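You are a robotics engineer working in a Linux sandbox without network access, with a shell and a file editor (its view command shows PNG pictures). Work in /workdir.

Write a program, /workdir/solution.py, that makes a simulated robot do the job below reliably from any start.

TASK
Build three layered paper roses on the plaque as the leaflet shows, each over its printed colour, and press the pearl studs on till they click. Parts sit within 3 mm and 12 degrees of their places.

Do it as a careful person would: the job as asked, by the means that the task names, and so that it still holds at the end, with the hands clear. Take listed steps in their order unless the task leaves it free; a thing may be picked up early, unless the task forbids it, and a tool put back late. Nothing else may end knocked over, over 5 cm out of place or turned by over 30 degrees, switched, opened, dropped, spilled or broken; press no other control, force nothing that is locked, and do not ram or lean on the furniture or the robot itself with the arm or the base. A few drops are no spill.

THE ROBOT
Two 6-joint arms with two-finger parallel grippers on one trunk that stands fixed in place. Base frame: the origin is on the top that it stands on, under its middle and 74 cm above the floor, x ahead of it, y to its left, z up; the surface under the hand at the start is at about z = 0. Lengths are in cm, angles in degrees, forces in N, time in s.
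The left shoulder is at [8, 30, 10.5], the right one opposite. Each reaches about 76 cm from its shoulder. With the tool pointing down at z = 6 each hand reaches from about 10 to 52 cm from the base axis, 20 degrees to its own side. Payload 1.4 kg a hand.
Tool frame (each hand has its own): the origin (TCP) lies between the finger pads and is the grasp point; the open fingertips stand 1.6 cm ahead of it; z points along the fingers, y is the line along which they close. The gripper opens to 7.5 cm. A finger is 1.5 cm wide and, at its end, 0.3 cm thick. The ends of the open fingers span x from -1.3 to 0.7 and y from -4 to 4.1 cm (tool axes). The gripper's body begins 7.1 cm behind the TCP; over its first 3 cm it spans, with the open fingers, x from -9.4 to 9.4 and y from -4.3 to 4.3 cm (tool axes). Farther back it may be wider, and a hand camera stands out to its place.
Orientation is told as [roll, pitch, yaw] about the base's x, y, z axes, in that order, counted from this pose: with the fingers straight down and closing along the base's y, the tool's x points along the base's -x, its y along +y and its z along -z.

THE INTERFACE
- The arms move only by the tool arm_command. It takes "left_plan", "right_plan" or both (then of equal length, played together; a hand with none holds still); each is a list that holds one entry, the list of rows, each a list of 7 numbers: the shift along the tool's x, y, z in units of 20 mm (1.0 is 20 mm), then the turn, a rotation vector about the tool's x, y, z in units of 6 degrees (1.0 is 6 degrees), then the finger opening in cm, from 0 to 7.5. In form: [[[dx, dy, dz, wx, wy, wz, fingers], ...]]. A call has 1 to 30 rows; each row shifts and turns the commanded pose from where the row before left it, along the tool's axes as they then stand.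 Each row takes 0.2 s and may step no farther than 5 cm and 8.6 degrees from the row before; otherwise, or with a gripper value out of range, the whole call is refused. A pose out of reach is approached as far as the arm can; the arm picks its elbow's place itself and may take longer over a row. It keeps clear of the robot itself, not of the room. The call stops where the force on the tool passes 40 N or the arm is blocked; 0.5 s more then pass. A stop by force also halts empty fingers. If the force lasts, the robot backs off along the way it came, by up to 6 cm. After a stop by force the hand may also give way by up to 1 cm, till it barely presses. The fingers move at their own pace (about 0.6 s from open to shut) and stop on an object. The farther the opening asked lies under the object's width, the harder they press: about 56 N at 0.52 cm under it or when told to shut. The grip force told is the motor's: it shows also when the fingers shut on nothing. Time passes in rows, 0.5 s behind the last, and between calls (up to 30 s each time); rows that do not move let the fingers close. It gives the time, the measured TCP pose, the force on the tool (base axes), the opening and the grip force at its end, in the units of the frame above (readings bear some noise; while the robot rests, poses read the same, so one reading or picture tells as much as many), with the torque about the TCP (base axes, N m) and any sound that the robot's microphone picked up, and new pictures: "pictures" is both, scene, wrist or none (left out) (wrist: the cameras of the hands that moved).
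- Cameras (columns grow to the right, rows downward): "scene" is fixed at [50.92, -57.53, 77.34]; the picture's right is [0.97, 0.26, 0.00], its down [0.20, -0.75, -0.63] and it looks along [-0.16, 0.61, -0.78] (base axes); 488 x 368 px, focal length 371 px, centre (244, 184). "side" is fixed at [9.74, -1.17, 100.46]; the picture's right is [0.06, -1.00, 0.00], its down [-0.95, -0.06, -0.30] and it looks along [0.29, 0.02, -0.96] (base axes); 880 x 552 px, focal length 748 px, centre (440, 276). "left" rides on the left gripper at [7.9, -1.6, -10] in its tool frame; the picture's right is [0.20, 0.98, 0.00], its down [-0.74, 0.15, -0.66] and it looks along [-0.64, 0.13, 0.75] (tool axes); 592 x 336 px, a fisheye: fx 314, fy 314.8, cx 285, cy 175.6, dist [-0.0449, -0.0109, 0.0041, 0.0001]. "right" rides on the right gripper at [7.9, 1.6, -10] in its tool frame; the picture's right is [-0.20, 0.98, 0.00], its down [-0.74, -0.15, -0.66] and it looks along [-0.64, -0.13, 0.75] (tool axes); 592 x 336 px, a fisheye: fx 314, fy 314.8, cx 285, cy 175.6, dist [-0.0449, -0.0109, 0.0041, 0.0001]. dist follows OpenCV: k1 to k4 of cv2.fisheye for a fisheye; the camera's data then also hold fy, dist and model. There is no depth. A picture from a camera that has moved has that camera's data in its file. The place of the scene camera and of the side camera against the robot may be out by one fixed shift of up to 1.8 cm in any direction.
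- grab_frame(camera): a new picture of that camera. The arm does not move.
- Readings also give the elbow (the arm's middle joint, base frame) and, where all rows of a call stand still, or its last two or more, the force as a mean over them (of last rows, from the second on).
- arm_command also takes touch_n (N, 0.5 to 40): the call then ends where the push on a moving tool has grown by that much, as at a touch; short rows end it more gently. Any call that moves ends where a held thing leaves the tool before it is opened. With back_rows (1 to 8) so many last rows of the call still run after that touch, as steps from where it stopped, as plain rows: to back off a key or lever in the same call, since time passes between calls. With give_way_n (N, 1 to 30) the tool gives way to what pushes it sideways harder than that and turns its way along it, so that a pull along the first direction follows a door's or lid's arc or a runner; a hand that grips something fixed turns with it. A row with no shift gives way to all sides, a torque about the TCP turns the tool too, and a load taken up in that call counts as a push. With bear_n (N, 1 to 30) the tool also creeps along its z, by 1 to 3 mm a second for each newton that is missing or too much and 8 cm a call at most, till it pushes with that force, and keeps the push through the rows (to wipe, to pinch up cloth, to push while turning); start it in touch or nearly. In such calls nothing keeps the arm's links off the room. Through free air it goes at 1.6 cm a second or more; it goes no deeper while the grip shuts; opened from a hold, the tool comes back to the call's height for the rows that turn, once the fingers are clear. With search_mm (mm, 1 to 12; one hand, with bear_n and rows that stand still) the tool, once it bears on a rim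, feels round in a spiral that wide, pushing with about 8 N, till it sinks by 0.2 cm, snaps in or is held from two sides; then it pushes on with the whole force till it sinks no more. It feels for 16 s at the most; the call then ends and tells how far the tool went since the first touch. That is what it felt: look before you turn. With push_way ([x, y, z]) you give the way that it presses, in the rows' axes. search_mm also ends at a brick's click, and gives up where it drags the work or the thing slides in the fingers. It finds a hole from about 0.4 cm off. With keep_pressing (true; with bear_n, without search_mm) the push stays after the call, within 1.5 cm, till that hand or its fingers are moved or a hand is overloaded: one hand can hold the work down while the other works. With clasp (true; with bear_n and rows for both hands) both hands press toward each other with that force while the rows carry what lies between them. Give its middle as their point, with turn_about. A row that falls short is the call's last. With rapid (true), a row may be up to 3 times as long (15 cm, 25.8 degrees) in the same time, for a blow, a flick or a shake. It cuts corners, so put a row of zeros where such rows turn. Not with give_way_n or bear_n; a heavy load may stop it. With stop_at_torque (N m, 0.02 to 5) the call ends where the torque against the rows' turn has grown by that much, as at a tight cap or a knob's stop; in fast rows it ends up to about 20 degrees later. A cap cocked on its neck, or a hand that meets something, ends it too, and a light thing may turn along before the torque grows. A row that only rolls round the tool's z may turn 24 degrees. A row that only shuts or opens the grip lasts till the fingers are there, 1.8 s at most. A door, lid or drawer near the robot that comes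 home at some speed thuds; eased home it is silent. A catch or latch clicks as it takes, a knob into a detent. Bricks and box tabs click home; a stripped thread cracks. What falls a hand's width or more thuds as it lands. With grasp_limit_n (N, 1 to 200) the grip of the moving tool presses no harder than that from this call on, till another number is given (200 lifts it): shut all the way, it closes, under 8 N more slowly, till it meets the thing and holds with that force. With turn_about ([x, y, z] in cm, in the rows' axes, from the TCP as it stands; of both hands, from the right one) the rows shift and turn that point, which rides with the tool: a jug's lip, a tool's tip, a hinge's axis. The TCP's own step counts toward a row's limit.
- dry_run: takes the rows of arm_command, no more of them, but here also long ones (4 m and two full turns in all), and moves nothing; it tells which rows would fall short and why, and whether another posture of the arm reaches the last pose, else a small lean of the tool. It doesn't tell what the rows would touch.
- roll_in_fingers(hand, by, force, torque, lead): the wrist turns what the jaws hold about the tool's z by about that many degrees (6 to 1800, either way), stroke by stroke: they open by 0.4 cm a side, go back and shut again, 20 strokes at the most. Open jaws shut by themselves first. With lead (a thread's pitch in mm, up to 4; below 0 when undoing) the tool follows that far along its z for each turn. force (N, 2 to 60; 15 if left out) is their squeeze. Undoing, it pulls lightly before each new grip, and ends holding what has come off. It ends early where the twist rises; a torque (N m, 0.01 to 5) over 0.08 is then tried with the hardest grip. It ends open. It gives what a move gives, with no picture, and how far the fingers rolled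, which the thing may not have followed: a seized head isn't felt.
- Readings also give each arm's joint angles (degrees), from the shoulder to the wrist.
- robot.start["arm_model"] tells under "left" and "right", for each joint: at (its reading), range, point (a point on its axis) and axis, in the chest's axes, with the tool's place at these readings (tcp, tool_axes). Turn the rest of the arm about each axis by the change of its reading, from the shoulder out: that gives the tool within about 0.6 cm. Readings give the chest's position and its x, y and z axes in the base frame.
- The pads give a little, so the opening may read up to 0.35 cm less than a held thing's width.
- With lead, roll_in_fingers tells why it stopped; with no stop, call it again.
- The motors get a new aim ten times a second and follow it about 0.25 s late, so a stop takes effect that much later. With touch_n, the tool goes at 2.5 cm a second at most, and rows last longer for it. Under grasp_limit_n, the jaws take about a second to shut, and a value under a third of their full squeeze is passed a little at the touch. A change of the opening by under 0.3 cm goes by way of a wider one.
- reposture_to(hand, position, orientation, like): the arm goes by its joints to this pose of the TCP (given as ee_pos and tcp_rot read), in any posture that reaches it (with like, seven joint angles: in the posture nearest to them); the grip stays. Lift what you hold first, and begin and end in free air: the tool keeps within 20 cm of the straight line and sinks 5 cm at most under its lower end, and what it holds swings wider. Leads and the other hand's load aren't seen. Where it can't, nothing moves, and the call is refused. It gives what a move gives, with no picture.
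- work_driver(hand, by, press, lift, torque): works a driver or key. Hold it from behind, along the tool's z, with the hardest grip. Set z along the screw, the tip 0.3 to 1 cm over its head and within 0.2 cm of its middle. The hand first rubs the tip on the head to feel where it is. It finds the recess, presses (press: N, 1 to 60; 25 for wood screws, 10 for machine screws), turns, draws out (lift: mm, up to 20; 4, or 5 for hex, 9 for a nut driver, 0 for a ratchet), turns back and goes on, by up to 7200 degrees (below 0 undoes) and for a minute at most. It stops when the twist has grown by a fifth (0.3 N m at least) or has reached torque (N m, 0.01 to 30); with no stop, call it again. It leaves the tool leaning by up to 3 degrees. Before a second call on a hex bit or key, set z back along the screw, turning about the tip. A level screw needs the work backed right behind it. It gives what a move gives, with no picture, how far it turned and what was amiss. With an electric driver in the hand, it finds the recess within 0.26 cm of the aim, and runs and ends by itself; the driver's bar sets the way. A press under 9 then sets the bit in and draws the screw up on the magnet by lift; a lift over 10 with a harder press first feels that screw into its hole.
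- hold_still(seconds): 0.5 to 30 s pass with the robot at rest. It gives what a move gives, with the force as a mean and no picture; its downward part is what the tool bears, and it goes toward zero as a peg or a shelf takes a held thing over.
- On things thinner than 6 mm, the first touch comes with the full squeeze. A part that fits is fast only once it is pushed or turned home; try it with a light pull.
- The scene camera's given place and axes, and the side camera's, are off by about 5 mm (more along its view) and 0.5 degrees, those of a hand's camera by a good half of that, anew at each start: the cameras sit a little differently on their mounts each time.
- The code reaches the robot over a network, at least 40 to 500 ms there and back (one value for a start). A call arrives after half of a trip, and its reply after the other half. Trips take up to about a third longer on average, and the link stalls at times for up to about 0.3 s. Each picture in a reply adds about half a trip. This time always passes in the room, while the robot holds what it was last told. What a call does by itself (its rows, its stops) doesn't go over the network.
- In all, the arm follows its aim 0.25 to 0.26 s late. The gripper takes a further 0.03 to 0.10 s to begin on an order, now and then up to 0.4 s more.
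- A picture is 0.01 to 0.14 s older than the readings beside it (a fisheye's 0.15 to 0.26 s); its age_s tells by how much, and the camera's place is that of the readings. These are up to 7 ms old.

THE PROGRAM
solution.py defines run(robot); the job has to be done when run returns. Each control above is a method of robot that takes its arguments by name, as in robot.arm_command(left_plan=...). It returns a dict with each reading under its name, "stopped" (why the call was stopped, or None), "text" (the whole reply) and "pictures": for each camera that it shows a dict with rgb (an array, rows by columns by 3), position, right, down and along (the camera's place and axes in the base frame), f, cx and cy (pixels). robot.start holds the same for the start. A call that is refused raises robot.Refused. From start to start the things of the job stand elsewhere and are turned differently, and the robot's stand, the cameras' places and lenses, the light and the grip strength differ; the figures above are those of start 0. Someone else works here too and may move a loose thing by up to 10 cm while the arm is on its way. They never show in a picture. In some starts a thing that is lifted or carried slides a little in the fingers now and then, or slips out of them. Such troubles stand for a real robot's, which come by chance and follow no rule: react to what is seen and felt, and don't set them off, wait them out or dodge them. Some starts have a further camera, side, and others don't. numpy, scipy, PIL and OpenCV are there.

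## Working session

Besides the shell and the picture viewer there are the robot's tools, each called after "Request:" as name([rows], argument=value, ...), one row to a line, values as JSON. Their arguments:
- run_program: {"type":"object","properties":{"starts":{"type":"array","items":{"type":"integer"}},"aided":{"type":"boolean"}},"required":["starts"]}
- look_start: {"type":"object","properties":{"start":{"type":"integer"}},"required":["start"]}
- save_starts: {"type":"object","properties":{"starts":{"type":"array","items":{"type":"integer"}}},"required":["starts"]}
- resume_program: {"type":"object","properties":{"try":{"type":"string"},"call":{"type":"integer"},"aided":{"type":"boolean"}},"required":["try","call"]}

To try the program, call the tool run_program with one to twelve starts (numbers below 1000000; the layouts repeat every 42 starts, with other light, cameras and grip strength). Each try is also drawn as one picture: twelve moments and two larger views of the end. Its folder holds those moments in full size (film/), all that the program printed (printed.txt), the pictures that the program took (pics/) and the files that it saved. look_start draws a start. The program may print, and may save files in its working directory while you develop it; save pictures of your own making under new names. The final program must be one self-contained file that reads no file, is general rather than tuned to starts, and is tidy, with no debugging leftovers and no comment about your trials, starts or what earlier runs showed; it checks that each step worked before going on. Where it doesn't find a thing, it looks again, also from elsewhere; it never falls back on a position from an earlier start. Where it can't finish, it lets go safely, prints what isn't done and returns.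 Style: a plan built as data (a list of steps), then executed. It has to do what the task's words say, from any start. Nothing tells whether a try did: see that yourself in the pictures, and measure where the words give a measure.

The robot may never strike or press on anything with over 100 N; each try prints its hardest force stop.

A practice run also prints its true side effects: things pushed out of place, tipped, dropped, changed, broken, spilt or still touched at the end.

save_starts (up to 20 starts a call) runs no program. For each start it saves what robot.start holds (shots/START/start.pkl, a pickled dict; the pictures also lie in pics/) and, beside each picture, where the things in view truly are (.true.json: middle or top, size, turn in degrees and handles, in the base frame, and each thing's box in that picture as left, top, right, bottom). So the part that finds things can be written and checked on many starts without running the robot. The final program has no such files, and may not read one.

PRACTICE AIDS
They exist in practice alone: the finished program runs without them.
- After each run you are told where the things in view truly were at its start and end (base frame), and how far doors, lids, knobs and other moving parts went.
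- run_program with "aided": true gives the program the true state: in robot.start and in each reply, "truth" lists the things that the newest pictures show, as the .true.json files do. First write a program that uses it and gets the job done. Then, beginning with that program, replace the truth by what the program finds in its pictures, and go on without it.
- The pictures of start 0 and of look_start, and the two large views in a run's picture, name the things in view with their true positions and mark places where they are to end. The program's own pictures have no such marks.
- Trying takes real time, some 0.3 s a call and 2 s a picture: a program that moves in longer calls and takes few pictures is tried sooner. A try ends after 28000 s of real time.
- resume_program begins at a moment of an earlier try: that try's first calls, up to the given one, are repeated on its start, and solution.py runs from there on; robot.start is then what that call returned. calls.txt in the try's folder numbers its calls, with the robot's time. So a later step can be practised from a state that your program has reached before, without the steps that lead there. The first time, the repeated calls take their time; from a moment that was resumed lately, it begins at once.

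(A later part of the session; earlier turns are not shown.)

```bash
cd /workdir && cat src/c_parts.py src/d_plaque.py
```

```text
# ---------------------------------------------------------------- the parts

# Hue, hue spread and least saturation of each paper colour.
TINTS = {"pink": (338, 24, 0.2), "yellow": (44, 17, 0.36), "purple": (270, 24, 0.2), "green": (112, 30, 0.25)}
HUB_RADIUS, HUB_HEIGHT, HOLE_RADIUS = 0.75, 0.45, 0.16


def tinted(colours, tint):
    """Which of these colours are the paper of this tint."""
    hue, strength, value = np.moveaxis(cv2.cvtColor(colours.astype(np.float32), cv2.COLOR_RGB2HSV), -1, 0)
    if tint == "pearl":
        warm = colours[..., 0] > 0.96 * colours[..., 2]
        return warm & (abs(greenness(colours) - 0.022) < 0.062) & (strength < 0.18) & (value > 45)
    middle, spread, least = TINTS[tint]
    return (abs(wrap(hue - middle, 360)) < spread) & (strength > least) & (strength * value > 11)


def greenness(colours):
    return 1 - (colours[..., 0] + colours[..., 2] + 2) / (2 * colours[..., 1] + 2)


def saturation(colours):
    return 1 - colours.min(-1) / np.maximum(colours.max(-1), 1)


def ring(radius, height, count=24):
    angles = np.linspace(0, 2 * np.pi, count, endpoint=False)
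    return np.c_[radius * np.cos(angles), radius * np.sin(angles), np.full(count, height)]


class Shape:
    """A part's outline as convex pieces. Its frame lies under the hub, with x along one lobe."""

    def __init__(self, lobes, edge):
        self.lobes, self.edge = lobes, np.array(edge)
        self.radius, self.height = self.edge[:, 0].max(), self.edge[:, -1].max()
        self.period = 2 * np.pi / (lobes or 36)
        if lobes:
            lobe = np.r_[self.edge, self.edge[:0:-1] * [1, -1, 1]]
            pieces = [lobe @ turn(Z * 2 * np.pi * k / lobes) for k in range(lobes)] + [ring(HUB_RADIUS, HUB_HEIGHT)]
        else:
            pieces = [np.concatenate([ring(*level) for level in edge])]
        self.corners = np.concatenate(pieces)
        self.pieces = np.split(np.arange(len(self.corners)), np.cumsum([len(piece) for piece in pieces])[:-1])

    def hulls(self, pixels):
        return [piece[cv2.convexHull(pixels[piece].astype(np.float32), returnPoints=False)[:, 0]]
                for piece in self.pieces]

    def draw(self, canvas, pixels):
        for hull in self.hulls(pixels):
            cv2.fillConvexPoly(canvas, np.round(pixels[hull] * 8).astype(np.int32), 1, shift=3)
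        return canvas

    def outline(self, pixels):
        """Points on the silhouette, as weights of the corners, with their outward normals."""
        weights, normals, picks = [], [], np.eye(len(pixels))
        for hull in self.hulls(pixels):
            following = np.roll(hull, -1)
            sides = pixels[following] - pixels[hull]
            run = np.r_[0, np.cumsum(norm(sides, axis=1))]
            share, side = np.modf(np.interp(np.arange(0, run[-1] - 0.1, 2), run, np.arange(len(run))))
            side = side.astype(int)
            weights += list(picks[hull[side]] * (1 - share[:, None]) + picks[following[side]] * share[:, None])
            normals += list(unit(sides[side, ::-1] * [1, -1]))
        weights, normals = np.reshape(weights, (-1, len(pixels))), np.reshape(normals, (-1, 2))
        corner = pixels.min(0) - 5
        covered = self.draw(np.zeros((2 * np.ptp(pixels, axis=0)[::-1] + 20).astype(int), np.uint8),
                            2 * (pixels - corner))
        outer = np.ones(len(weights), bool)
        for distance in (1.2, 2.5):
            probe = np.round(2 * (weights @ pixels + distance * normals - corner)).astype(int)
            outer &= covered[probe[:, 1], probe[:, 0]] == 0
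        return weights[outer], normals[outer]


# Half the edge of one lobe from its tip inward; for the stud, radius and height along its side.
SHAPES = {
    "leaf": Shape(2, [(3.63, 0, 0.73), (3.3, 0.4, 0.67), (2.94, 0.74, 0.62), (2.55, 1.02, 0.57), (2.16, 1.19, 0.53),
                      (1.73, 1.24, 0.48), (1.29, 1.12, 0.46), (0.86, 0.82, 0.44), (0.48, 0.36, 0.45)]),
    "large": Shape(5, [(2.83, 0, 1.63), (2.79, 0.46, 1.62), (2.72, 0.88, 1.54), (2.55, 1.29, 1.37), (2.25, 1.5, 1.14),
                       (1.89, 1.5, 0.92), (1.46, 1.32, 0.74), (1.0, 0.85, 0.59), (0.55, 0.4, 0.44)]),
    "medium": Shape(5, [(2.17, 0, 1.53), (2.14, 0.35, 1.51), (2.09, 0.67, 1.44), (1.98, 0.99, 1.28),
                        (1.75, 1.15, 1.05), (1.43, 1.18, 0.79), (0.83, 0.8, 0.48), (0.4, 0.5, 0.4)]),
    "small": Shape(5, [(1.56, 0, 1.24), (1.55, 0.23, 1.23), (1.52, 0.45, 1.17), (1.45, 0.66, 1.05),
                       (1.3, 0.8, 0.87), (1.08, 0.83, 0.66), (0.68, 0.64, 0.44), (0.4, 0.5, 0.4)]),
    "stud": Shape(0, [(0.5, 0), (0.7, 0.25), (0.7, 1.03), (0.57, 1.25), (0.32, 1.47)]),
}


def find_hole(view, frame):
    """The pixel of the hole's middle in a part at this pose in the camera frame, or None."""
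    steps = np.linspace(-0.45, 0.45, 37)
    spots = np.dstack([*np.meshgrid(steps, steps), np.full((37, 37), HUB_HEIGHT)])
    pixels = view.lens.pixels(carry(frame, spots))
    if not view.shows(pixels).all():
        return None
    colours, disc = view.sample(pixels), norm(spots[..., :2], axis=2) < 0.45
    paper = np.median(colours[disc], axis=0)
    chroma = paper - paper.mean()
    gone = np.clip(1 - colours @ chroma / max(chroma @ chroma, 1), 0, 1) * disc
    labels, count = ndimage.label(gone > 0.5)
    if not count:
        return None
    hole = labels == np.bincount(labels[labels > 0]).argmax()
    size = np.sqrt(hole.sum() / np.pi) * (steps[1] - steps[0]) / HOLE_RADIUS
    middle = spots[hole].mean(0)
    if not 0.65 < size < 1.3 or norm(spots[hole] - middle, axis=1).max() > 1.35 * size * HOLE_RADIUS:
        return None
    return view.lens.pixels(carry(frame, middle))


def hole_shift(view, frame):
    """How far the plainest spot on the hub of a part (camera frame) lies from where its hole should be."""
    steps = np.linspace(-0.9, 0.9, 37)
    spots = np.dstack([*np.meshgrid(steps, steps), np.full((37, 37), HUB_HEIGHT)])
    colours, radius = view.sample(view.lens.pixels(carry(frame, spots))), norm(spots[..., :2], axis=2)
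    odd = norm(colours - ndimage.median_filter(colours, (15, 15, 1)), axis=2) / colours.mean()
    spot = ndimage.gaussian_filter(np.sqrt(odd), 2) - ndimage.gaussian_filter(np.sqrt(odd), 5)
    return radius.flat[np.argmax(spot * (radius < 0.65) * (1 - radius / 2))]


def rim_support(view, shape, frame):
    """How well a picture's edges follow the rim of a part (camera frame), and its turn from that pose."""
    light = np.log(cv2.GaussianBlur(view.rgb, (0, 0), 0.8) + 10)
    slopes = [np.gradient(light, axis=axis) for axis in (1, 0)]
    shifts = np.array(list(itertools.product(np.arange(-3, 3.1, 0.75), repeat=2)))
    scores = []
    for angle in np.radians(np.arange(-36, 36, 2) if shape.lobes else [0]):
        pixels = view.lens.pixels(carry(frame @ pose(turn(Z * angle)), shape.corners))
        weights, normals = shape.outline(pixels)
        shown = view.shows(weights @ pixels)
        grid = (weights @ pixels)[shown, None] + shifts
        across = sum(view.sample(grid, image) * normals[shown, k, None, None] for k, image in enumerate(slopes))
        scores.append((np.tanh(norm(across, axis=2) / 0.06).sum(0).max() / max(shown.sum(), len(shown) / 2), angle))
    return max(scores)


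def match_outline(view, shape, tint, frame, reach):
    """Corner weights, found pixels and normals of the silhouette, and how many of its points are in view."""
    def paper_to_other(colours):
        inside, outside = beside(colours, -2), beside(colours, 2)
        if tint != "pearl":
            return norm(slope(colours), axis=2) / 2.5 * (tinted(inside, tint) & ~tinted(outside, tint))
        change = norm(slope(colours / colours.mean(2, keepdims=True).clip(1), 1), axis=2) / 0.012
        grey = (saturation(inside) < 0.45) & (saturation(outside) > saturation(inside) - 0.06)
        return np.hypot(change, slope(colours.mean(2)) / 5) * grey

    pixels = view.lens.pixels(carry(frame, shape.corners))
    weights, normals = shape.outline(np.clip(pixels, -200, 800))
    shift, found = view.search(weights @ pixels, normals, reach, paper_to_other)
    edges = weights @ pixels + normals * shift[:, None]
    return weights[found], edges[found], normals[found], view.shows(weights @ pixels).sum()


def fit_part(view, kind, tint, expected, spread, reaches):
    """Fits a part's pose in the camera frame to its silhouette and its hole.

    spread is the covariance of a step from the expected pose. A seventh unknown lets the silhouette swell, as
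    blur makes it. Gives the pose, its new spread and the share of the visible outline that was found.
    """
    shape, step = SHAPES[kind], np.zeros(7)
    stiffness = np.linalg.inv(np.linalg.cholesky(block_diag(spread, 0.5 ** 2)))
    for reach in reaches:
        weights, edges, normals, visible = match_outline(view, shape, tint, nudged(expected, step), reach)
        points = weights @ shape.corners
        hole = find_hole(view, nudged(expected, step)) if shape.lobes and reach < 4 else None
        if hole is not None:
            points, edges = np.r_[points, [Z * HUB_HEIGHT] * 16], np.r_[edges, [hole] * 16]
            normals = np.r_[normals, np.tile(np.eye(2), (8, 1))]
        outer = np.arange(len(points)) < len(weights)

        def misfit(x):
            return ((view.lens.pixels(carry(nudged(expected, x), points)) - edges) * normals).sum(1) + x[6] * outer

        step, information = robust_fit(misfit, step, max(0.7, reach / 4), lambda x: stiffness @ x, 3)
    share = (abs(misfit(step)[outer]) < 1).sum() / max(visible, 12)
    return nudged(expected, step), np.linalg.inv(information)[:6, :6], share


def patches(view, tint, least=20):
    """The pixels of each connected patch of this tint."""
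    mask = tinted(cv2.GaussianBlur(view.rgb, (0, 0), 0.9), tint).astype(np.uint8) & view.free
    count, labels, stats, _ = cv2.connectedComponentsWithStats(cv2.morphologyEx(mask, cv2.MORPH_OPEN, np.ones((3, 3))))
    return [np.argwhere(labels == k)[:, ::-1] for k in range(1, count) if least <= stats[k, 4] < 30000]


# ---------------------------------------------------------------- the plaque

# The plaque's frame lies in the middle of its top face, x along it and the writing toward -y.
PLAQUE_HALF = np.array([12.5, 6.5])
PLAQUE_TOP = 1.6
BORDER_HALF = np.array([11.27, 5.28])
PINS = {"pink": (-7.8, -0.4), "yellow": (0.0, 1.8), "purple": (7.8, -0.4)}
PIN_HEIGHT = 2.45
PRINTED_ROSE = np.array([2.08, 2.04, 1.91, 1.89, 2.04, 2.07, 2.00, 1.95, 1.90, 1.99, 2.09, 2.04,
                         1.96, 1.92, 2.01, 2.11, 2.04, 2.00, 1.97, 2.00, 2.04, 2.10, 2.02, 1.87,
                         2.01, 2.07, 2.03, 2.00, 1.97, 1.97, 2.00, 2.08, 2.06, 1.91, 1.94, 1.99])
PRINT = Shape(0, [(PRINTED_ROSE.max(), 0), (0.2, PIN_HEIGHT)])

# From the leaflet: how each layer is turned on the plaque, in degrees.
LEAF_TURNS = {"pink": 55, "yellow": 10, "purple": -55}
PETAL_TURNS = {"large": 36, "medium": 0, "small": 36, "stud": 0}


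def seat(kind, colour):
    """A part's final pose on the plaque."""
    degrees = LEAF_TURNS[colour] if kind == "leaf" else PETAL_TURNS[kind]
    return pose(turn(Z * degrees * DEG), [*PINS[colour], HUB_HEIGHT * list(SHAPES).index(kind)])


def on_tip(kind, colour):
    """That pose, lifted to the tip of the pin."""
    return pose(seat(kind, colour), [*PINS[colour], PIN_HEIGHT])


def tint_of(kind, colour):
    return {"leaf": "green", "stud": "pearl"}.get(kind, colour)


def border_points():
    points, tangents = [], []
    for along, count in ((0, 44), (1, 20)):
        for side in (-1, 1):
            line = np.zeros((count, 3))
            line[:, along] = np.linspace(-1, 1, count) * (BORDER_HALF[along] - 0.5)
            line[:, 1 - along] = side * BORDER_HALF[1 - along]
            points += list(line)
            tangents += [np.eye(3)[along]] * count
    return np.array(points), np.array(tangents)


def rose_points(colour):
    rim = ring(PRINTED_ROSE, 0, len(PRINTED_ROSE))
    return rim + [*PINS[colour], 0], unit(np.roll(rim, 1, 0) - np.roll(rim, -1, 0))


def gold_line(colours):
    smooth = ndimage.gaussian_filter1d(colours, 0.6 / STEP, axis=1)
    left, right = beside(smooth, -3.5), beside(smooth, 3.5)
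    paper = (left + right) / 2 + 1
    dip = 1 - smooth / paper
    plain = (saturation(left) < 0.25) & (saturation(right) < 0.25) & (abs(left - right).sum(2) < 0.15 * paper.sum(2))
    return dip[..., 2] / 0.06 * plain * (dip[..., 2] - dip[..., 0] > 0.02)


def ink_to_paper(colours):
    inside, outside = beside(colours, -2.5), beside(colours, 3)
    fits = (saturation(inside) > 0.22) & (saturation(outside) < 0.2) & (outside.sum(2) > inside.sum(2))
    return -slope(saturation(colours)) / 0.03 * fits


def fit_plaque(view, plaque, spread, bare, reaches):
    """Fits the plaque's pose in the camera frame to its border line and its bare printed roses.

    spread is the covariance of a step from the expected pose. Gives the pose, its new spread and the matches.
    """
    features = [(*border_points(), gold_line)] + [(*rose_points(colour), ink_to_paper) for colour in bare]
    step, stiffness = np.zeros(6), np.linalg.inv(np.linalg.cholesky(spread))
    for reach in reaches:
        frame, matches = nudged(plaque, step), []
        for points, tangents, strength in features:
            pixels, normals = edge_normals(view.lens, carry(frame, points), tangents @ frame[:3, :3].T)
            shift, found = view.search(pixels, normals, reach, strength)
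            matches.append(np.c_[points, pixels + normals * shift[:, None], normals][found])
        matches = np.concatenate(matches)

        def misfit(x):
            pixels = view.lens.pixels(carry(nudged(plaque, x), matches[:, :3]))
            return ((pixels - matches[:, 3:5]) * matches[:, 5:]).sum(1)

        step, information = robust_fit(misfit, step, max(0.7, reach / 5), lambda x: stiffness @ x)
    return nudged(plaque, step), np.linalg.inv(information), matches[abs(misfit(step)) < 1]


def spot_plaque(view, heights):
    """Rough poses of the plaque, from pairs of roses, printed or this high, that lie as far apart as its pins."""
    roses = []
    for colour in PINS:
        level = PLAQUE_TOP + heights[colour]
        for patch in patches(view, colour):
            rim = view.on_level(cv2.convexHull(patch.astype(np.int32))[:, 0], level)[:, :2].astype(np.float32)
            middle, radius = cv2.minEnclosingCircle(rim)
            around = view.pixels(ring(radius + 1.0, level) + [*middle, 0])[None]
            paper = tinted(view.sample(around), "pearl")[view.shows(around)]
            if 0.9 < radius < 4.5 and len(paper) and paper.mean() > 0.3:
                roses.append((colour, np.array(middle)))
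    guesses = []
    for (first, here), (second, there) in itertools.combinations(roses, 2):
        seen, printed = there - here, np.subtract(PINS[second], PINS[first])
        if first != second and 0.8 < norm(seen) / norm(printed) < 1.25:
            turned = turn(Z * (np.arctan2(*seen[::-1]) - np.arctan2(*printed[::-1])))
            eye = view.frame[:3, 3]
            pin = eye + (np.r_[here, PLAQUE_TOP] - eye) * norm(printed) / norm(seen)
            guesses.append(pose(turned, pin - turned @ [*PINS[first], 0]))
    return guesses


def find_plaque(view, guesses, bare, spread, reaches):
    """The best fit from these rough poses: the pose in the camera frame and its spread, or None."""
    best, most = None, 0
    for guess in guesses:
        seen, left, matches = fit_plaque(view, inverse(view.frame) @ guess, spread, bare, reaches)
        on_border = (abs(matches[:, :2]) == BORDER_HALF).any(1).sum()
        visible = view.shows(view.lens.pixels(carry(seen, border_points()[0]))).sum()
        if on_border > max(14, 0.55 * visible) and len(matches) > most:
            best, most = (seen, left), len(matches)
    return best


def calibrate(arms, sightings):
    """Sets each arm's errors from (arm, joints, plaque in camera, spread); gives the plaque's pose."""
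    def plaque_at(x):
        return pose(turn(Z * x[2]), [x[0], x[1], PLAQUE_TOP])

    def misfit(x):
        errors = dict(zip(arms, x[3:].reshape(len(arms), -1)))
        rows = [(error - USUAL_ERROR) / ERROR_SPREAD for error in errors.values()]
        for (arm, joints, seen, _), weight in zip(sightings, weights):
            row = weight @ offset(seen, inverse(arm.tool_at(joints, errors[arm]) @ arm.mount) @ plaque_at(x))
            rows.append(row / (1 + row @ row / 16) ** 0.25)
        return np.concatenate(rows)

    play = np.diag(np.repeat([0.07, 0.15 * DEG], 3) ** 2)
    weights = [np.linalg.inv(np.linalg.cholesky(sighting[3] + play)) for sighting in sightings]
    arm, joints, seen, _ = sightings[0]
    first = arm.tool_at(joints) @ arm.mount @ seen
    fit = least_squares(misfit, np.r_[first[:2, 3], heading(first), np.ravel([arm.error for arm in arms])]).x
    for arm, error in zip(arms, fit[3:].reshape(len(arms), -1)):
        arm.error = error
    return plaque_at(fit)
```

```bash
cd /workdir && cat src/e_arm.py src/f_room.py
```

```text
# ---------------------------------------------------------------- moving an arm

# How far each joint's command must lead before the joint slides, backward and forward.
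FRICTION_LAG = np.array([[0.5, 1.5, 1.1, 1.35, 1.2, 0.9], [0.5, 1.4, 0.75, 1.35, 1.2, 0.9]]) * DEG
GIVE = 0.12  # the share of a command that a joint follows before it slides
ROW_STEP = np.radians([8, 4, 4, 7, 8, 8])  # faster, the arm swings on after a move
WIDE_OPEN = 7.5

# Axes and the joints that serve them in fine moves. The swing is left out, since it has play.
SIDEWAYS, UPRIGHT, ANY_WAY = ([0, 1], [3, 4]), ([2], [1]), ([0, 1, 2], [1, 3, 4])

# How an arm differs from its readings, as usual value and spread: the shift and turn of its base,
# those of its hand, six joint offsets, the sag of shoulder, elbow and wrist, and two wrist scale errors.
USUAL_ERROR, ERROR_SPREAD = np.concatenate([
    [(0, 1.0), (0, 0.5), (0, 0.3)], np.radians([(0, 0.15), (-1, 0.3), (0, 0.1)]),
    [(0, 0.1), (0, 0.1), (-0.1, 0.2)], np.radians([(0, 0.4), (0, 0.4), (0, 0.4)]),
    np.radians([(0, 0.7), (0, 0.7), (0, 0.6), (0, 2.5), (0, 2), (0, 2)]),
    np.radians([(0.3, 0.3), (0.2, 0.3), (0.4, 0.4), (0, 3), (0, 0.5)])]).T


def joint_errors(joints, error):
    sag = error[18:21] * np.sin(np.cumsum(joints[1:4]))
    return error[12:18] + [0, sag[0], sag[1], sag[2] + error[21] * (joints[3] - 1.2) ** 2 / 2, error[22] * joints[4], 0]


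class Trouble(Exception):
    """A step didn't come off."""


class PlaqueMoved(Trouble):
    """The plaque isn't where it was last seen."""


class Dropped(Trouble):
    """A part has fallen near a place."""

    def __init__(self, text, place):
        super().__init__(text)
        self.place = place * [1, 1, 0]


class Hopeless(Exception):
    """Trying a step again is of no use."""


class Arm:
    """Drives one arm by its joints and knows how its readings differ from the truth."""

    def __init__(self, robot, name):
        self.robot, self.name, self.partner = robot, name, None
        self.linkage = Linkage(robot.start["arm_model"][name], Z * 10.5)
        self.error = USUAL_ERROR
        self.lag = FRICTION_LAG.copy()
        self.balance = np.ones(3, np.float32)
        self.sounds, self.load, self.held = "", None, None
        self.note(robot.start)
        self.aim, self.opening = self.joints, WIDE_OPEN
        self.mount = inverse(self.read) @ camera_pose(robot.start["pictures"][name])

    def note(self, reply):
        self.reply = reply
        self.sounds += str(reply.get("heard", ""))
        turned = Rotation.from_euler("xyz", reply[f"{self.name}_tcp_rot"], degrees=True).as_matrix()
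        self.read = pose(turned @ TOOL_DOWN, reply[f"{self.name}_ee_pos"])
        self.joints = self.linkage.solve(self.read)
        if self.joints is None:
            self.joints = self.linkage.from_reading(reply[f"{self.name}_joint angles"])
        self.width = reply[f"{self.name}_grip_width"]

    def tool_at(self, joints, error=None):
        """The tool's true pose at these joint readings."""
        error = self.error if error is None else error
        return nudged(self.footing(error) @ self.linkage.tool(joints + joint_errors(joints, error)), error[6:12])

    def footing(self, error):
        base = pose(at=[*self.linkage.base, 0])
        return nudged(base, error[:6]) @ inverse(base)

    @property
    def tool(self):
        return self.tool_at(self.joints)

    def solve(self, tool, room=3 * DEG):
        """The joint readings that truly put the tool there, or None."""
        hand = nudged(np.eye(4), self.error[6:12])
        true = self.linkage.solve(inverse(self.footing(self.error)) @ tool @ inverse(hand))
        if true is None:
            return None
        joints = true - joint_errors(true - joint_errors(true, self.error), self.error)
        return joints if self.linkage.room(joints) > room else None

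    def approach(self, tool, most=18 * DEG):
        """Joints that put the fingertips there, with the hand leaning out no more than spares the elbow; or None."""
        tip = carry(tool, Z * FINGERTIP)
        axis = np.cross(unit(np.r_[tip[:2] - self.linkage.base, 0]), Z)
        joints = None
        for angle in np.arange(0, most, DEG):
            nearly, joints = joints, self.solve(pose(turn(axis * angle), tip) @ pose(at=-tip) @ tool)
            if joints is not None and (nearly is not None or joints[2] > 18 * DEG):
                break
        return joints

    def snap(self):
        """A raw picture, with the readings that belong to it."""
        view = View(self.robot.grab_frame(camera=self.name)["pictures"][self.name])
        view.arm, view.joints, view.width, view.partner_joints = self, self.joints, self.width, self.partner.joints
        return view

    def develop(self, view):
        """Gives a raw picture its true place and colours, and hides the robot in it."""
        view.frame = self.tool_at(view.joints) @ self.mount
        view.rgb *= self.balance
        view.hide_fingers(self.mount, view.width)
        view.hide_arm(self.linkage.base, self.linkage.chain(view.joints)[0][:2])
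        places, _, tool = self.partner.linkage.chain(view.partner_joints)
        view.hide_arm(self.partner.linkage.base, [*places, carry(tool, -3 * Z)])
        return view

    def look(self):
        return self.develop(self.snap())

    def rows(self, path):
        """The rows of a plan that leads the command along this path of joints."""
        tools = [self.linkage.tool(joints) for joints in path]
        steps = [offset(*pair) / np.repeat([2, 6 * DEG], 3) for pair in zip(tools, tools[1:])]
        return np.c_[np.reshape(steps, (-1, 6)), np.full(len(steps), self.opening)]

    def can_follow(self, goals):
        if any(goal is None for goal in goals):
            return False
        path = [self.aim, *np.concatenate([np.linspace(*pair, 6)[1:] for pair in zip([self.aim] + goals, goals)])]
        try:
            return "fall short" not in self.robot.dry_run(**{f"{self.name}_plan": [self.rows(path).tolist()]})["text"]
        except self.robot.Refused:
            return False

    def command(self, aims, opening=None, rest=2, **options):
        """Leads the joints' command through these aims and lets it rest for some rows; tells if it got there."""
        self.opening = self.opening if opening is None else min(opening, WIDE_OPEN)
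        rows = []
        for aim in aims:
            aim = np.clip(aim, self.linkage.limits[0] + 0.5 * DEG, self.linkage.limits[1] - 0.5 * DEG)
            count, excess = (abs(aim - self.aim) / ROW_STEP).max() / 2 + 0.01, 2
            while excess > 1:
                count = int(np.ceil(count * excess))
                leg = self.rows(np.linspace(self.aim, aim, count + 1))
                excess = max(norm(leg[:, :3], axis=1).max() / 2, norm(leg[:, 3:6], axis=1).max() / 1.33)
            rows += leg.tolist()
            self.aim = aim
        rows += [[0.0] * 6 + [float(self.opening)]] * rest
        for first in range(0, len(rows), 30):
            self.note(self.robot.arm_command(**{f"{self.name}_plan": [rows[first:first + 30]]}, **options))
            stopped = self.reply["stopped"]
            if stopped or "out of reach" in self.reply["text"]:
                self.take_stock()
                if stopped and "left the tool" in stopped:
                    self.lose_load()
                if stopped:
                    raise Trouble(f"the {self.name} arm {stopped}")
                return False
        return True

    def lose_load(self):
        self.load = None
        raise Dropped("it slipped out of the fingers", carry(self.tool, Z * FINGERTIP))

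    def relax(self):
        """Takes back the command's lead, so that no joint creeps on or pushes."""
        self.command([self.joints + 0.2 * np.clip(self.aim - self.joints, -self.lag[0], self.lag[1])])

    def take_stock(self):
        """Sets the commanded pose to where the hand is, after a call that was cut short."""
        self.aim = self.joints
        try:
            self.note(self.robot.reposture_to(hand=self.name, position=list(self.reply[f"{self.name}_ee_pos"]),
                                              orientation=list(self.reply[f"{self.name}_tcp_rot"])))
        except self.robot.Refused:
            pass

    def lead(self, aim, joints, goal):
        """The command that takes joints to the goal in spite of their friction."""
        way = np.sign(goal - joints)
        slack = np.where(way > 0, self.lag[1], self.lag[0]) - way * (aim - joints)
        distance = abs(goal - joints)
        return aim + way * np.clip(distance + slack, 0.7 * distance, distance / GIVE)

    def move(self, *goals, **options):
        """Takes the joints through these goals; tells if they got there."""
        if any(goal is None for goal in goals):
            raise Trouble(f"the {self.name} arm doesn't reach there")
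        aims, aim, before, joints = [], self.aim, self.joints, self.joints
        for goal in goals:
            aim, before, joints = self.lead(aim, joints, goal), joints, goal
            aims += [aim - 0.9 * (goal - before), aim] if abs(goal - before).max() > DEG else [aim]
        arrived = self.command(aims, **options)
        if arrived:
            self.learn(self.joints - before, np.sign(joints - before))
        return arrived

    def learn(self, moved, way):
        """Learns the joints' lag from a move. What friction can't explain is an error in the command's record."""
        index = (way > 0).astype(int), np.arange(6)
        excess = way * (self.aim - self.joints) - self.lag[index]
        friction = np.clip(excess, -0.6 * DEG, 0.6 * DEG)
        self.lag[index] += 0.3 * friction * (way * moved > 0.6 * DEG)
        self.lag = np.clip(self.lag, 0.4 * FRICTION_LAG, 1.6 * FRICTION_LAG)
        self.aim = self.aim - 0.7 * way * (excess - friction) * (way * moved > 3 * DEG)

    def jacobian(self, point):
        """The shift of this point of the tool, and the tool's turn, for each joint's turn."""
        jacobian = self.linkage.jacobian(self.joints + joint_errors(self.joints, self.error))
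        jacobian[:3] += np.cross(jacobian[3:].T, self.tool[:3, :3] @ point).T
        return jacobian

    def settle(self, tool, across, upright, point=Z * FINGERTIP, swing=True, tries=8):
        """Creeps, with the least motion, till a point of the tool is within these distances of its place."""
        weights = np.array([1, 1, 0.6, 1.2, 1.2, 1.2])
        for attempt in range(tries + 1):
            miss = np.r_[carry(tool, point) - carry(self.tool, point), turn_vector(tool @ inverse(self.tool))]
            there = norm(miss[:2]) < across and abs(miss[2]) < upright
            if there or attempt == tries:
                return there
            moving = np.array([swing, 1, 1, 1, 1, 1])
            system = np.r_[self.jacobian(point) * moving * weights[:, None], 4 * np.eye(6)]
            self.move(self.joints + moving * np.linalg.lstsq(system, np.r_[miss * weights, np.zeros(6)], rcond=None)[0])

    def creep(self, point, goal, means, within, tries=8):
        """Brings a point of the tool to its goal along some axes, by as many joints; the others hold still."""
        axes, joints = means
        for attempt in range(tries + 1):
            miss = (goal - carry(self.tool, point))[axes]
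            if norm(miss) < within or attempt == tries:
                return norm(miss) < within
            step = np.zeros(6)
            step[joints] = np.linalg.solve(self.jacobian(point)[np.ix_(axes, joints)], miss)
            self.move(self.joints + step)


# ---------------------------------------------------------------- the room

CELL = 0.5
MAP_X, MAP_Y = np.arange(-8, 82, CELL), np.arange(-90, 90, CELL)
MAP = np.dstack([*np.meshgrid(MAP_X, MAP_Y, indexing="ij"), np.zeros((len(MAP_X), len(MAP_Y)))])
STAND_SLOPE, STAND_HEIGHT, STAND_DEPTH = 63 * DEG, 28, 16
TRAVEL_HEIGHT = 6.8
TRAY_FLOOR, TRAY_RIM = 0.4, 1.2

# Balls (x, y, z, radius) that cover the gripper's body and its camera, in the tool frame.
HAND_BALLS = np.array([(x, y, -9.3, 2.3) for x in (-7.2, -4.2, -1.2) for y in (-2.8, 0, 2.8)]
                      + [(8.2, y, -10.3, 2.8) for y in (-1.8, 1.8)] + [(3.5, 0, -11.5, 2.5), (-4.4, 0, -12.5, 3.6)])


def cells(points):
    rows = np.round((np.asarray(points)[..., :2] - MAP[0, 0, :2]) / CELL).astype(int)
    return tuple(np.moveaxis(np.clip(rows, 0, np.subtract(MAP.shape[:2], 1)), -1, 0))


def is_table(colours):
    balance = (colours[..., 0] - colours[..., 2]) / colours[..., 1].clip(1)
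    return (abs(greenness(colours) - 0.16) < 0.075) & (abs(balance) < 0.1) & (colours[..., 1] > 35)


def is_tray(colours):
    red, green, blue = np.moveaxis(colours, -1, 0)
    return (blue > 1.07 * red) & (blue < 1.45 * red) & (blue > 0.98 * green) & (red < green) & (green < 150)


def rectangle(half, height):
    corners = np.array([(1, 1), (1, -1), (-1, -1), (-1, 1), (1, 1)]) * half
    line = np.concatenate([np.linspace(a, b, int(norm(a - b) / 0.2)) for a, b in zip(corners, corners[1:])])
    return np.c_[line, np.full(len(line), height)]


def outside(frame, half, points):
    """How far points lie outside of a rectangle; below zero within it."""
    return (abs(carry(inverse(frame), points)[..., :2]) - half).max(-1)


def find_trays(mask):
    """The pose and the half size of each tray on the map."""
    trays = []
    labels, count = ndimage.label(ndimage.binary_opening(mask, np.ones((5, 5))))
    for label in range(1, count + 1):
        middle, size, angle = cv2.minAreaRect(MAP[labels == label][:, :2].astype(np.float32))
        if min(size) > 15:
            trays.append((pose(turn(Z * angle * DEG), [*middle, 0]), np.array(size) / 2))
    return trays


def finger_points(opening):
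    """Points on both fingers, in the tool frame."""
    points = [np.linspace(solid[k], solid[k + 4], 5) for solid in FINGER_SOLIDS for k in range(4)]
    points = np.concatenate(points + [[(0.05, 0, FINGERTIP), (0.05, 0.27, FINGERTIP)]]) + Y * opening / 2
    return np.r_[points, points * [1, -1, 1]]


def drawn_in(joints, share):
    """These joints with the arm drawn some way toward a high, compact posture."""
    return np.r_[joints[0], joints[1:4] + share * (np.radians([5, 88, 85]) - joints[1:4]), joints[4:]]


def most_unlike(postures, count):
    """The first of these postures and those that differ most from it and each other."""
    chosen = postures[:1]
    while len(chosen) < min(count, len(postures)):
        chosen.append(max(postures, key=lambda joints: min(norm(joints - other) for other in chosen)))
    return chosen


class Room:
    """The table top, the leaflet stands at its back and the wall, as seen from above."""

    def __init__(self, views, bases, plaque):
        table, tray, seen = np.zeros((3, *MAP.shape[:2]))
        for view in views:
            pixels = view.pixels(MAP + Z * 0.6)
            colours = view.sample(pixels, cv2.blur(view.rgb, (3, 3)))
            shown = view.shows(pixels) * (view.frame[2, 3] / norm(MAP - view.frame[:3, 3], axis=2)) ** 4
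            table, tray, seen = table + shown * is_table(colours), tray + shown * is_tray(colours), seen + shown
        labels, _ = ndimage.label(ndimage.binary_opening(ndimage.binary_closing(table + tray > 0), iterations=3))
        self.top = ndimage.binary_fill_holes(labels == np.bincount(labels[labels > 0]).argmax())
        self.plaque, self.trays = plaque, find_trays(self.top & (tray > 0.5 * seen))
        known = [outside(*box, MAP) < 1 for box in self.trays + [(plaque, PLAQUE_HALF)]]
        self.cluttered = ndimage.binary_opening((table < 0.3 * seen) & ~np.any(known, 0), np.ones((12, 12)))
        back = np.where(self.top, MAP[..., 0], 0).max(0)
        back = ndimage.grey_closing(back, 24)
        self.foot = np.percentile(back[back > 30], 15)
        self.wall = max(self.foot + STAND_DEPTH, np.percentile(back, 90) - 1)
        self.beside_stand = (ndimage.distance_transform_edt(back > self.foot + 4) - 1) * CELL
        self.bases = bases

    def floor(self, place):
        """The height of what a thing at this place lies on."""
        if outside(self.plaque, PLAQUE_HALF, place) < 0:
            return PLAQUE_TOP
        return TRAY_FLOOR if any(outside(*tray, place) < -0.25 for tray in self.trays) else 0.0

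    def from_edges(self, places):
        """How far places are from the nearest edge of a tray or of the plaque."""
        return np.min([abs(outside(*box, places)) for box in self.trays + [(self.plaque, PLAQUE_HALF)]], axis=0)

    def edges(self):
        """Points on the low things that stand on the table."""
        rims = [carry(frame, rectangle(half - inset, TRAY_RIM)) for frame, half in self.trays for inset in (0.1, 0.5)]
        others = MAP[self.cluttered & ~ndimage.binary_erosion(self.cluttered)] + Z * 2
        pins = carry(self.plaque, [(*pin, PIN_HEIGHT) for pin in PINS.values()])
        return np.concatenate([*rims, others, pins, carry(self.plaque, rectangle(PLAQUE_HALF, 0))])

    def gaps(self, points):
        """How far each point is from the stands, the wall and the robot's posts."""
        x, z = points[:, 0], points[:, 2]
        front = (self.foot - x) * np.sin(STAND_SLOPE) + z * np.cos(STAND_SLOPE)
        stand = np.maximum.reduce([front, self.beside_stand[cells(points)[1]], z - STAND_HEIGHT])
        mast = norm(points[:, :2], axis=1) - np.interp(z, (4, 10), (4.7, 2.4))
        posts = [norm(points[:, :2] - base, axis=1) - 3.2 for base in self.bases]
        return np.minimum.reduce([stand, self.wall - x, mast, *posts])

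    def on_robot(self, place):
        """Whether a place lies on the mast's foot or on an arm's base plate."""
        return norm(place[:2]) < 6.5 or any((abs(place[:2] - base) < (4.6, 10.6)).all() for base in self.bases)

    def toward_robot(self, place):
        """The direction from a place to the nearest of the robot's posts."""
        return np.r_[unit(min((post - place[:2] for post in [np.zeros(2), *self.bases]), key=norm)), 0]

    def clearance(self, arm, joints, opening=WIDE_OPEN):
        """How far the arm is from anything tall, and its hand's body from what lies on the table."""
        places, wrist, ideal = arm.linkage.chain(joints + joint_errors(joints, arm.error))
        tool = arm.tool_at(joints)
        motors = carry(inverse(ideal), np.r_[carry(wrist, [X * 0, X * 4.5]), places[2:]])
        middles, radii = carry(tool, np.r_[HAND_BALLS[:, :3], motors]), np.r_[HAND_BALLS[:, 3], 3.6, 3.6, 4.5]
        fingers = carry(tool, finger_points(opening))
        return min((np.minimum(self.gaps(middles), middles[:, 2]) - radii).min(), self.gaps(fingers).min() + 1.5)

    def routes(self, arm, goal):
        """Lists of joint goals that lead there: first those high enough for the fingers and their load."""
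        def room_on(goals):
            path = np.concatenate([np.linspace(*pair, 16) for pair in zip([arm.joints] + goals, goals)])
            tips = np.array([carry(arm.tool_at(joints), fingers)[:, 2].min() for joints in path])
            free = np.array([self.clearance(arm, joints, arm.opening) for joints in path])
            return min(tips.min() - min(tips[0], tips[-1], TRAVEL_HEIGHT) + 0.4,
                       free.min() - min(free[0], free[-1], 3) + 0.4)

        fingers = finger_points(arm.opening)
        routes = [[goal]] + [[drawn_in(arm.joints, share), drawn_in(goal, share), goal] for share in (0.25, 0.6, 1)]
        return sorted(routes, key=lambda goals: max(0, -room_on(goals)))

    def vantages(self, arm, point, distances):
        """Joints that show this point ahead of the fingers, from the first distance that has any; steepest first."""
        bearing = np.arctan2(*(point[:2] - arm.linkage.base)[::-1])
        sight, found = unit(np.array([0, -0.25, 1])), []
        for angles in itertools.product((5, -10, -25, -40), (-30, 0, 30), (-100, -60, 0, 60, 100)):
            turned = turn(Z * bearing) @ Rotation.from_euler("YXZ", angles, degrees=True).as_matrix() @ TOOL_DOWN
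            tool = pose(turned, point - turned @ carry(arm.mount, sight * distances[0]))
            joints = arm.solve(tool)
            high = carry(tool, finger_points(WIDE_OPEN))[:, 2].min() > TRAVEL_HEIGHT + 1.4
            if joints is not None and high and self.clearance(arm, joints) > 4:
                found.append((((tool @ arm.mount)[:3, :3] @ sight)[2], joints))
        if not found and distances[1:]:
            return self.vantages(arm, point, distances[1:])
        return [joints for _, joints in sorted(found, key=lambda entry: entry[0])]
```

```bash
cd /workdir && cat src/g_spot.py src/h_grasp.py
```

```text
# ---------------------------------------------------------------- finding loose parts

KINDS = {"green": ["leaf"], "pearl": ["stud"], **{colour: ["large", "medium", "small"] for colour in PINS}}


class Part:
    """A loose part as it was last seen; worth tells how good that look was."""

    def __init__(self, kind, tint, frame, worth):
        self.kind, self.tint, self.frame, self.worth = kind, tint, frame, worth
        self.shape, self.spread = SHAPES[kind], np.zeros((6, 6))

    @property
    def place(self):
        return self.frame[:3, 3]

    def refit(self, view, play, reaches=(10, 6, 3, 2)):
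        """The part with its pose fitted to this view, having moved by about play; None where it doesn't fit."""
        seen, spread, share = fit_part(view, self.kind, self.tint, inverse(view.frame) @ self.frame,
                                       self.spread + play, reaches)
        fitted = Part(self.kind, self.tint, view.frame @ seen, self.worth)
        fitted.spread = spread
        return fitted if share > 0.5 else None


def silhouette(view, shape, frame):
    pixels = np.clip(view.pixels(carry(frame, shape.corners)), -500, 1000)
    return shape.draw(np.zeros_like(view.free), pixels)


def centroid(mask):
    moments = cv2.moments(mask, True)
    return np.array([moments["m10"], moments["m01"]]) / max(moments["m00"], 1)


def overlay(view, mask, shape, frame):
    """Slides a shape over its floor till it covers the mask; gives how well it does, and its pose."""
    level, goal = carry(frame, Z * shape.height / 2)[2], centroid(mask)
    drawn = silhouette(view, shape, frame) & view.free
    for _ in range(2):
        if drawn.any():
            frame = pose(at=view.on_level(goal, level) - view.on_level(centroid(drawn), level)) @ frame
            drawn = silhouette(view, shape, frame) & view.free
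    return cv2.countNonZero(drawn & mask) / cv2.countNonZero(drawn | mask), frame


def surroundings(view, place, radius):
    """The share of a ring around this place that shows table, tray or plaque."""
    pixels = view.pixels(ring(radius, 0, 36) + place)[None]
    colours = view.sample(pixels)
    ground = is_table(colours) | is_tray(colours)
    if view.plaque is not None:
        ground |= outside(view.plaque, PLAQUE_HALF, view.on_level(pixels, PLAQUE_TOP)) < 1
    return (ground & view.shows(pixels)).sum() / max(view.shows(pixels).sum(), 12)


def recognise(view, room, patch, tint):
    """The part that this patch of one tint shows, or None."""
    middle = view.on_level(patch.mean(0), 1.0)
    distance = norm(middle - view.frame[:3, 3])
    if distance > 58 or view.frame[2, 3] < 0.3 * distance or room.on_robot(middle):
        return None
    mask = np.zeros_like(view.free)
    mask[patch[:, 1], patch[:, 0]] = 1
    floor, fits = room.floor(middle), []
    for kind in KINDS[tint]:
        shape = SHAPES[kind]
        frames = [pose(turn(Z * angle), [*middle[:2], floor]) for angle in np.arange(0, shape.period, 12 * DEG)]
        if 0.3 < len(patch) / max(cv2.countNonZero(silhouette(view, shape, frames[0])), 1) < 2.2:
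            fits += [(*overlay(view, mask, shape, frame), kind) for frame in frames]
    overlap, frame, kind = max(fits, key=lambda fit: fit[0], default=(0, None, None))
    if overlap < (0.4 if tint == "pearl" else 0.55):
        return None
    shown = view.shows(view.pixels(carry(frame, SHAPES[kind].corners))).mean()
    around = surroundings(view, carry(frame, Z * 0.6), SHAPES[kind].radius + 0.9)
    if shown < 0.5 or around < 0.45:
        return None
    part = Part(kind, tint, frame, overlap * shown ** 2 * np.sqrt(around / max(distance, 20)))
    return measure(view, room, part) if distance < 28 else part


def measure(view, room, part):
    """The part's exact pose from a close view. It lies flat on its floor unless it clearly leans."""
    floor, on_edge = room.floor(part.place), room.from_edges(part.place) < part.shape.radius + 0.8
    height = 0.08 + 0.01 * max(0, norm(part.place[:2] - view.arm.linkage.base) - 42)
    tilt = {"stud": 0.01, "leaf": 0.08 if on_edge else 0.015}.get(part.kind, 0.15 if on_edge else 0.04)
    part.frame = levelled(part.frame, floor)
    fitted = part.refit(view, scatter([0.5, 0.5, height], tilt, 0.3 if part.shape.lobes else 0.001), (8, 6, 4, 3, 2))
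    if fitted and lean(fitted.frame) > 3.5 * DEG:
        part.frame = pose(fitted.frame, [*fitted.place[:2], floor + HUB_RADIUS * lean(fitted.frame)])
        return part.refit(view, scatter([0.5, 0.5, height], tilt, 0.1))
    return fitted


def without_roses(view, built, tint):
    """A copy of a view in which what belongs on the plaque and has this tint is hidden."""
    view = copy.copy(view)
    if view.plaque is not None:
        hidden = np.zeros_like(view.free)
        for colour, kinds in built.items():
            if colour == tint:
                hidden |= silhouette(view, PRINT, view.plaque @ seat("leaf", colour))
            for kind in kinds:
                if tint_of(kind, colour) == tint:
                    hidden |= silhouette(view, SHAPES[kind], view.plaque @ seat(kind, colour))
        view.free = view.free & 1 - cv2.dilate(hidden, np.ones((9, 9)))
        if tint == "pearl":
            box = np.r_[rectangle(PLAQUE_HALF, 0), rectangle(PLAQUE_HALF, -PLAQUE_TOP)]
            view.hide(carry(inverse(view.frame) @ view.plaque, box))
    return view


def spot_parts(view, room, built):
    """All loose parts in this view."""
    views = {tint: without_roses(view, built, tint) for tint in KINDS}
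    parts = [recognise(views[tint], room, patch, tint) for tint in KINDS for patch in patches(views[tint], tint)]
    return [part for part in parts if part]


def plainly_in(view, part):
    """Whether this view has to show the part, if it is still there."""
    near = norm(part.place - view.frame[:3, 3]) < min(36, 1.5 * view.frame[2, 3])
    return near and view.shows(view.pixels(carry(part.frame, part.shape.corners))).all()


def merge(known, found):
    """The known parts and those just found; of two sightings of the same part, the better one."""
    for part in found:
        same = [old for old in known if old.tint == part.tint
                and norm(old.place - part.place) < max(old.shape.radius, part.shape.radius, 2)]
        if all(part.worth > 0.9 * old.worth for old in same):
            known = [old for old in known if old not in same] + [part]
    return known


# ---------------------------------------------------------------- choosing a grasp

# Where a part is held: the height on it, how far below that the fingertips end, its width there, the opening
# to come with, the force, and the step between the directions from which it can be held.
Grip = namedtuple("Grip", "height depth width opening force step")
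GRIPS = {"leaf": Grip(0.25, 0.15, 1.5, 2.9, 10, 20), "large": Grip(1.55, 0.65, 5.6, 7.2, 4, 18),
         "medium": Grip(1.45, 0.65, 4.3, 5.9, 4, 18), "small": Grip(1.2, 0.44, 3.1, 4.6, 4, 18),
         "stud": Grip(0.85, 0.19, 1.4, 2.9, 25, 20)}
# The hand's tilts and their cost. Below zero it reaches farther, above zero nearer to the robot.
FINE_TILTS = {0: 0, 10: 0.2, -10: 1, -20: 3}
TILTS = {**FINE_TILTS, 22: 1.5, 32: 2.5, -28: 5, -36: 8, -42: 12}
# A leaf pair's width between fingers that come so many degrees askew of its waist.
LEAF_WIDTHS = {0: 1.5, 20: 2.9, 40: 4.5, 60: 5.9}
DETOUR = 3  # the cost of setting a part down and taking it anew

Grasp = namedtuple("Grasp", "cost arm part grip hold joints direct")


def skew(kind, around):
    return abs(wrap(around, 180)) if kind == "leaf" else 0


def grip_for(kind, around):
    width = LEAF_WIDTHS[skew(kind, around)]
    return GRIPS[kind]._replace(width=width, opening=width + 1.5, force=3) if skew(kind, around) else GRIPS[kind]


def hold(kind, tilt, around):
    """The tool's pose in the frame of a part that it holds. A steep hand goes deeper, but not into the floor."""
    grip, steep = GRIPS[kind], tilt not in FINE_TILTS
    turned = turn(Z * around * DEG) @ turn(Y * tilt * DEG) @ TOOL_DOWN
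    tool = pose(turned, Z * grip.height) @ pose(at=[steep * tilt / 120, 0, grip.depth + 0.2 * steep - FINGERTIP])
    return raised(tool, max(0, -carry(tool, finger_points(0))[:, 2].min()))


def hand_room(tool, things):
    """How far the hand's body stays from these points."""
    apart = norm(carry(tool, HAND_BALLS[:, :3])[:, None] - things, axis=2)
    return (apart - HAND_BALLS[:, 3:]).min(initial=9)


def finger_room(tool, grip, things, floor):
    """How far the fingers stay from the tops of these points and, roughly, from the floor."""
    fingers = carry(tool, np.r_[finger_points(grip.opening), finger_points(grip.width)])
    apart = fingers[fingers[:, 2] < 6, None] - things[norm(things - tool[:3, 3], axis=1) < 9]
    apart[..., 2] = np.maximum(apart[..., 2], 0)
    return min(norm(apart, axis=2).min(initial=1), fingers[:, 2].min() - floor + 0.8)


def effort(room, arm, tool, opening, spare=4 * DEG):
    """How awkward a pose is for an arm; infinite where it can't or mustn't take it."""
    joints = arm.solve(raised(tool, 1), spare)
    if joints is None:
        return np.inf
    free = room.clearance(arm, joints, opening) - 0.6
    if free < 0.5:
        return np.inf
    cramped = max(0, -joints[1] / DEG - 10) / 8 + max(0, 25 - joints[2] / DEG) / 8
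    return max(0, 3 - free) + cramped + joints[4] ** 2 * 2 + joints[5] ** 2 / 4


def stances(room, arm, kind, frame, fine=False):
    """The effort of each way (tilt, around) in which an arm can hold a part at this pose."""
    ways = itertools.product(FINE_TILTS if fine else TILTS, range(0, 360, GRIPS[kind].step))
    efforts = {(tilt, around): effort(room, arm, frame @ hold(kind, tilt, around), grip_for(kind, around).opening)
               for tilt, around in ways if skew(kind, around) in ([0] if fine else LEAF_WIDTHS)}
    return {way: cost for way, cost in efforts.items() if cost < np.inf}


def grasps(room, arms, part, things, at_pin):
    """All ways to pick a part up, by pin. at_pin holds the arms' stances there; a direct grasp serves there too."""
    things = things[norm(things - part.place, axis=1) < 20]
    doubtful = part.kind == "stud" and room.from_edges(part.place) < 1.3
    period = 360 // part.shape.lobes if part.shape.lobes else GRIPS[part.kind].step
    found = {pin: [] for pin in at_pin}
    for arm in arms:
        for (tilt, around), cost in stances(room, arm, part.kind, part.frame).items():
            grip, holding = grip_for(part.kind, around), hold(part.kind, tilt, around)
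            tool = part.frame @ holding
            if hand_room(tool, things) < 0.3:
                continue
            cost += 25 * max(0, 0.8 - finger_room(tool, grip, things, room.floor(part.place))) ** 2
            cost += TILTS[tilt] / 2 + skew(part.kind, around) / 12
            for pin, ways in at_pin.items():
                onward = [(there + TILTS[way[0]], taker is arm and way[0] == tilt and (way[1] - around) % period == 0)
                          for taker in arms for way, there in ways[taker].items()]
                direct = min((there for there, same in onward if same and not doubtful), default=np.inf)
                anew = DETOUR + min(onward, default=[np.inf])[0]
                if anew < np.inf:
                    joints = arm.solve(raised(tool, 1))
                    found[pin].append(Grasp(cost + min(direct, anew), arm, part, grip, holding, joints, direct <= anew))
    return found


def free_spots(room, parts, arms, goal):
    """Places to set a part down on, those handiest for these arms and the way to the goal first."""
    spots = MAP[::4, ::4].reshape(-1, 3)
    open_ground = ndimage.distance_transform_edt(room.top & ~room.cluttered)[::4, ::4].ravel() * CELL
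    free = [open_ground, room.from_edges(spots), outside(room.plaque, PLAQUE_HALF, spots), room.gaps(spots) - 5]
    free += [norm(spots - part.place, axis=1) - part.shape.radius for part in parts]
    free = np.min(free, axis=0)
    cost = np.max([abs(norm(spots[:, :2] - arm.linkage.base, axis=1) - 31) for arm in arms], axis=0)
    cost = np.maximum(cost, 5) - 3 * np.minimum(free, 6) + norm(spots - goal, axis=1) / 12
    return [spots[k] + Z * room.floor(spots[k]) for k in np.argsort(cost) if free[k] > 3.8][:120]
```

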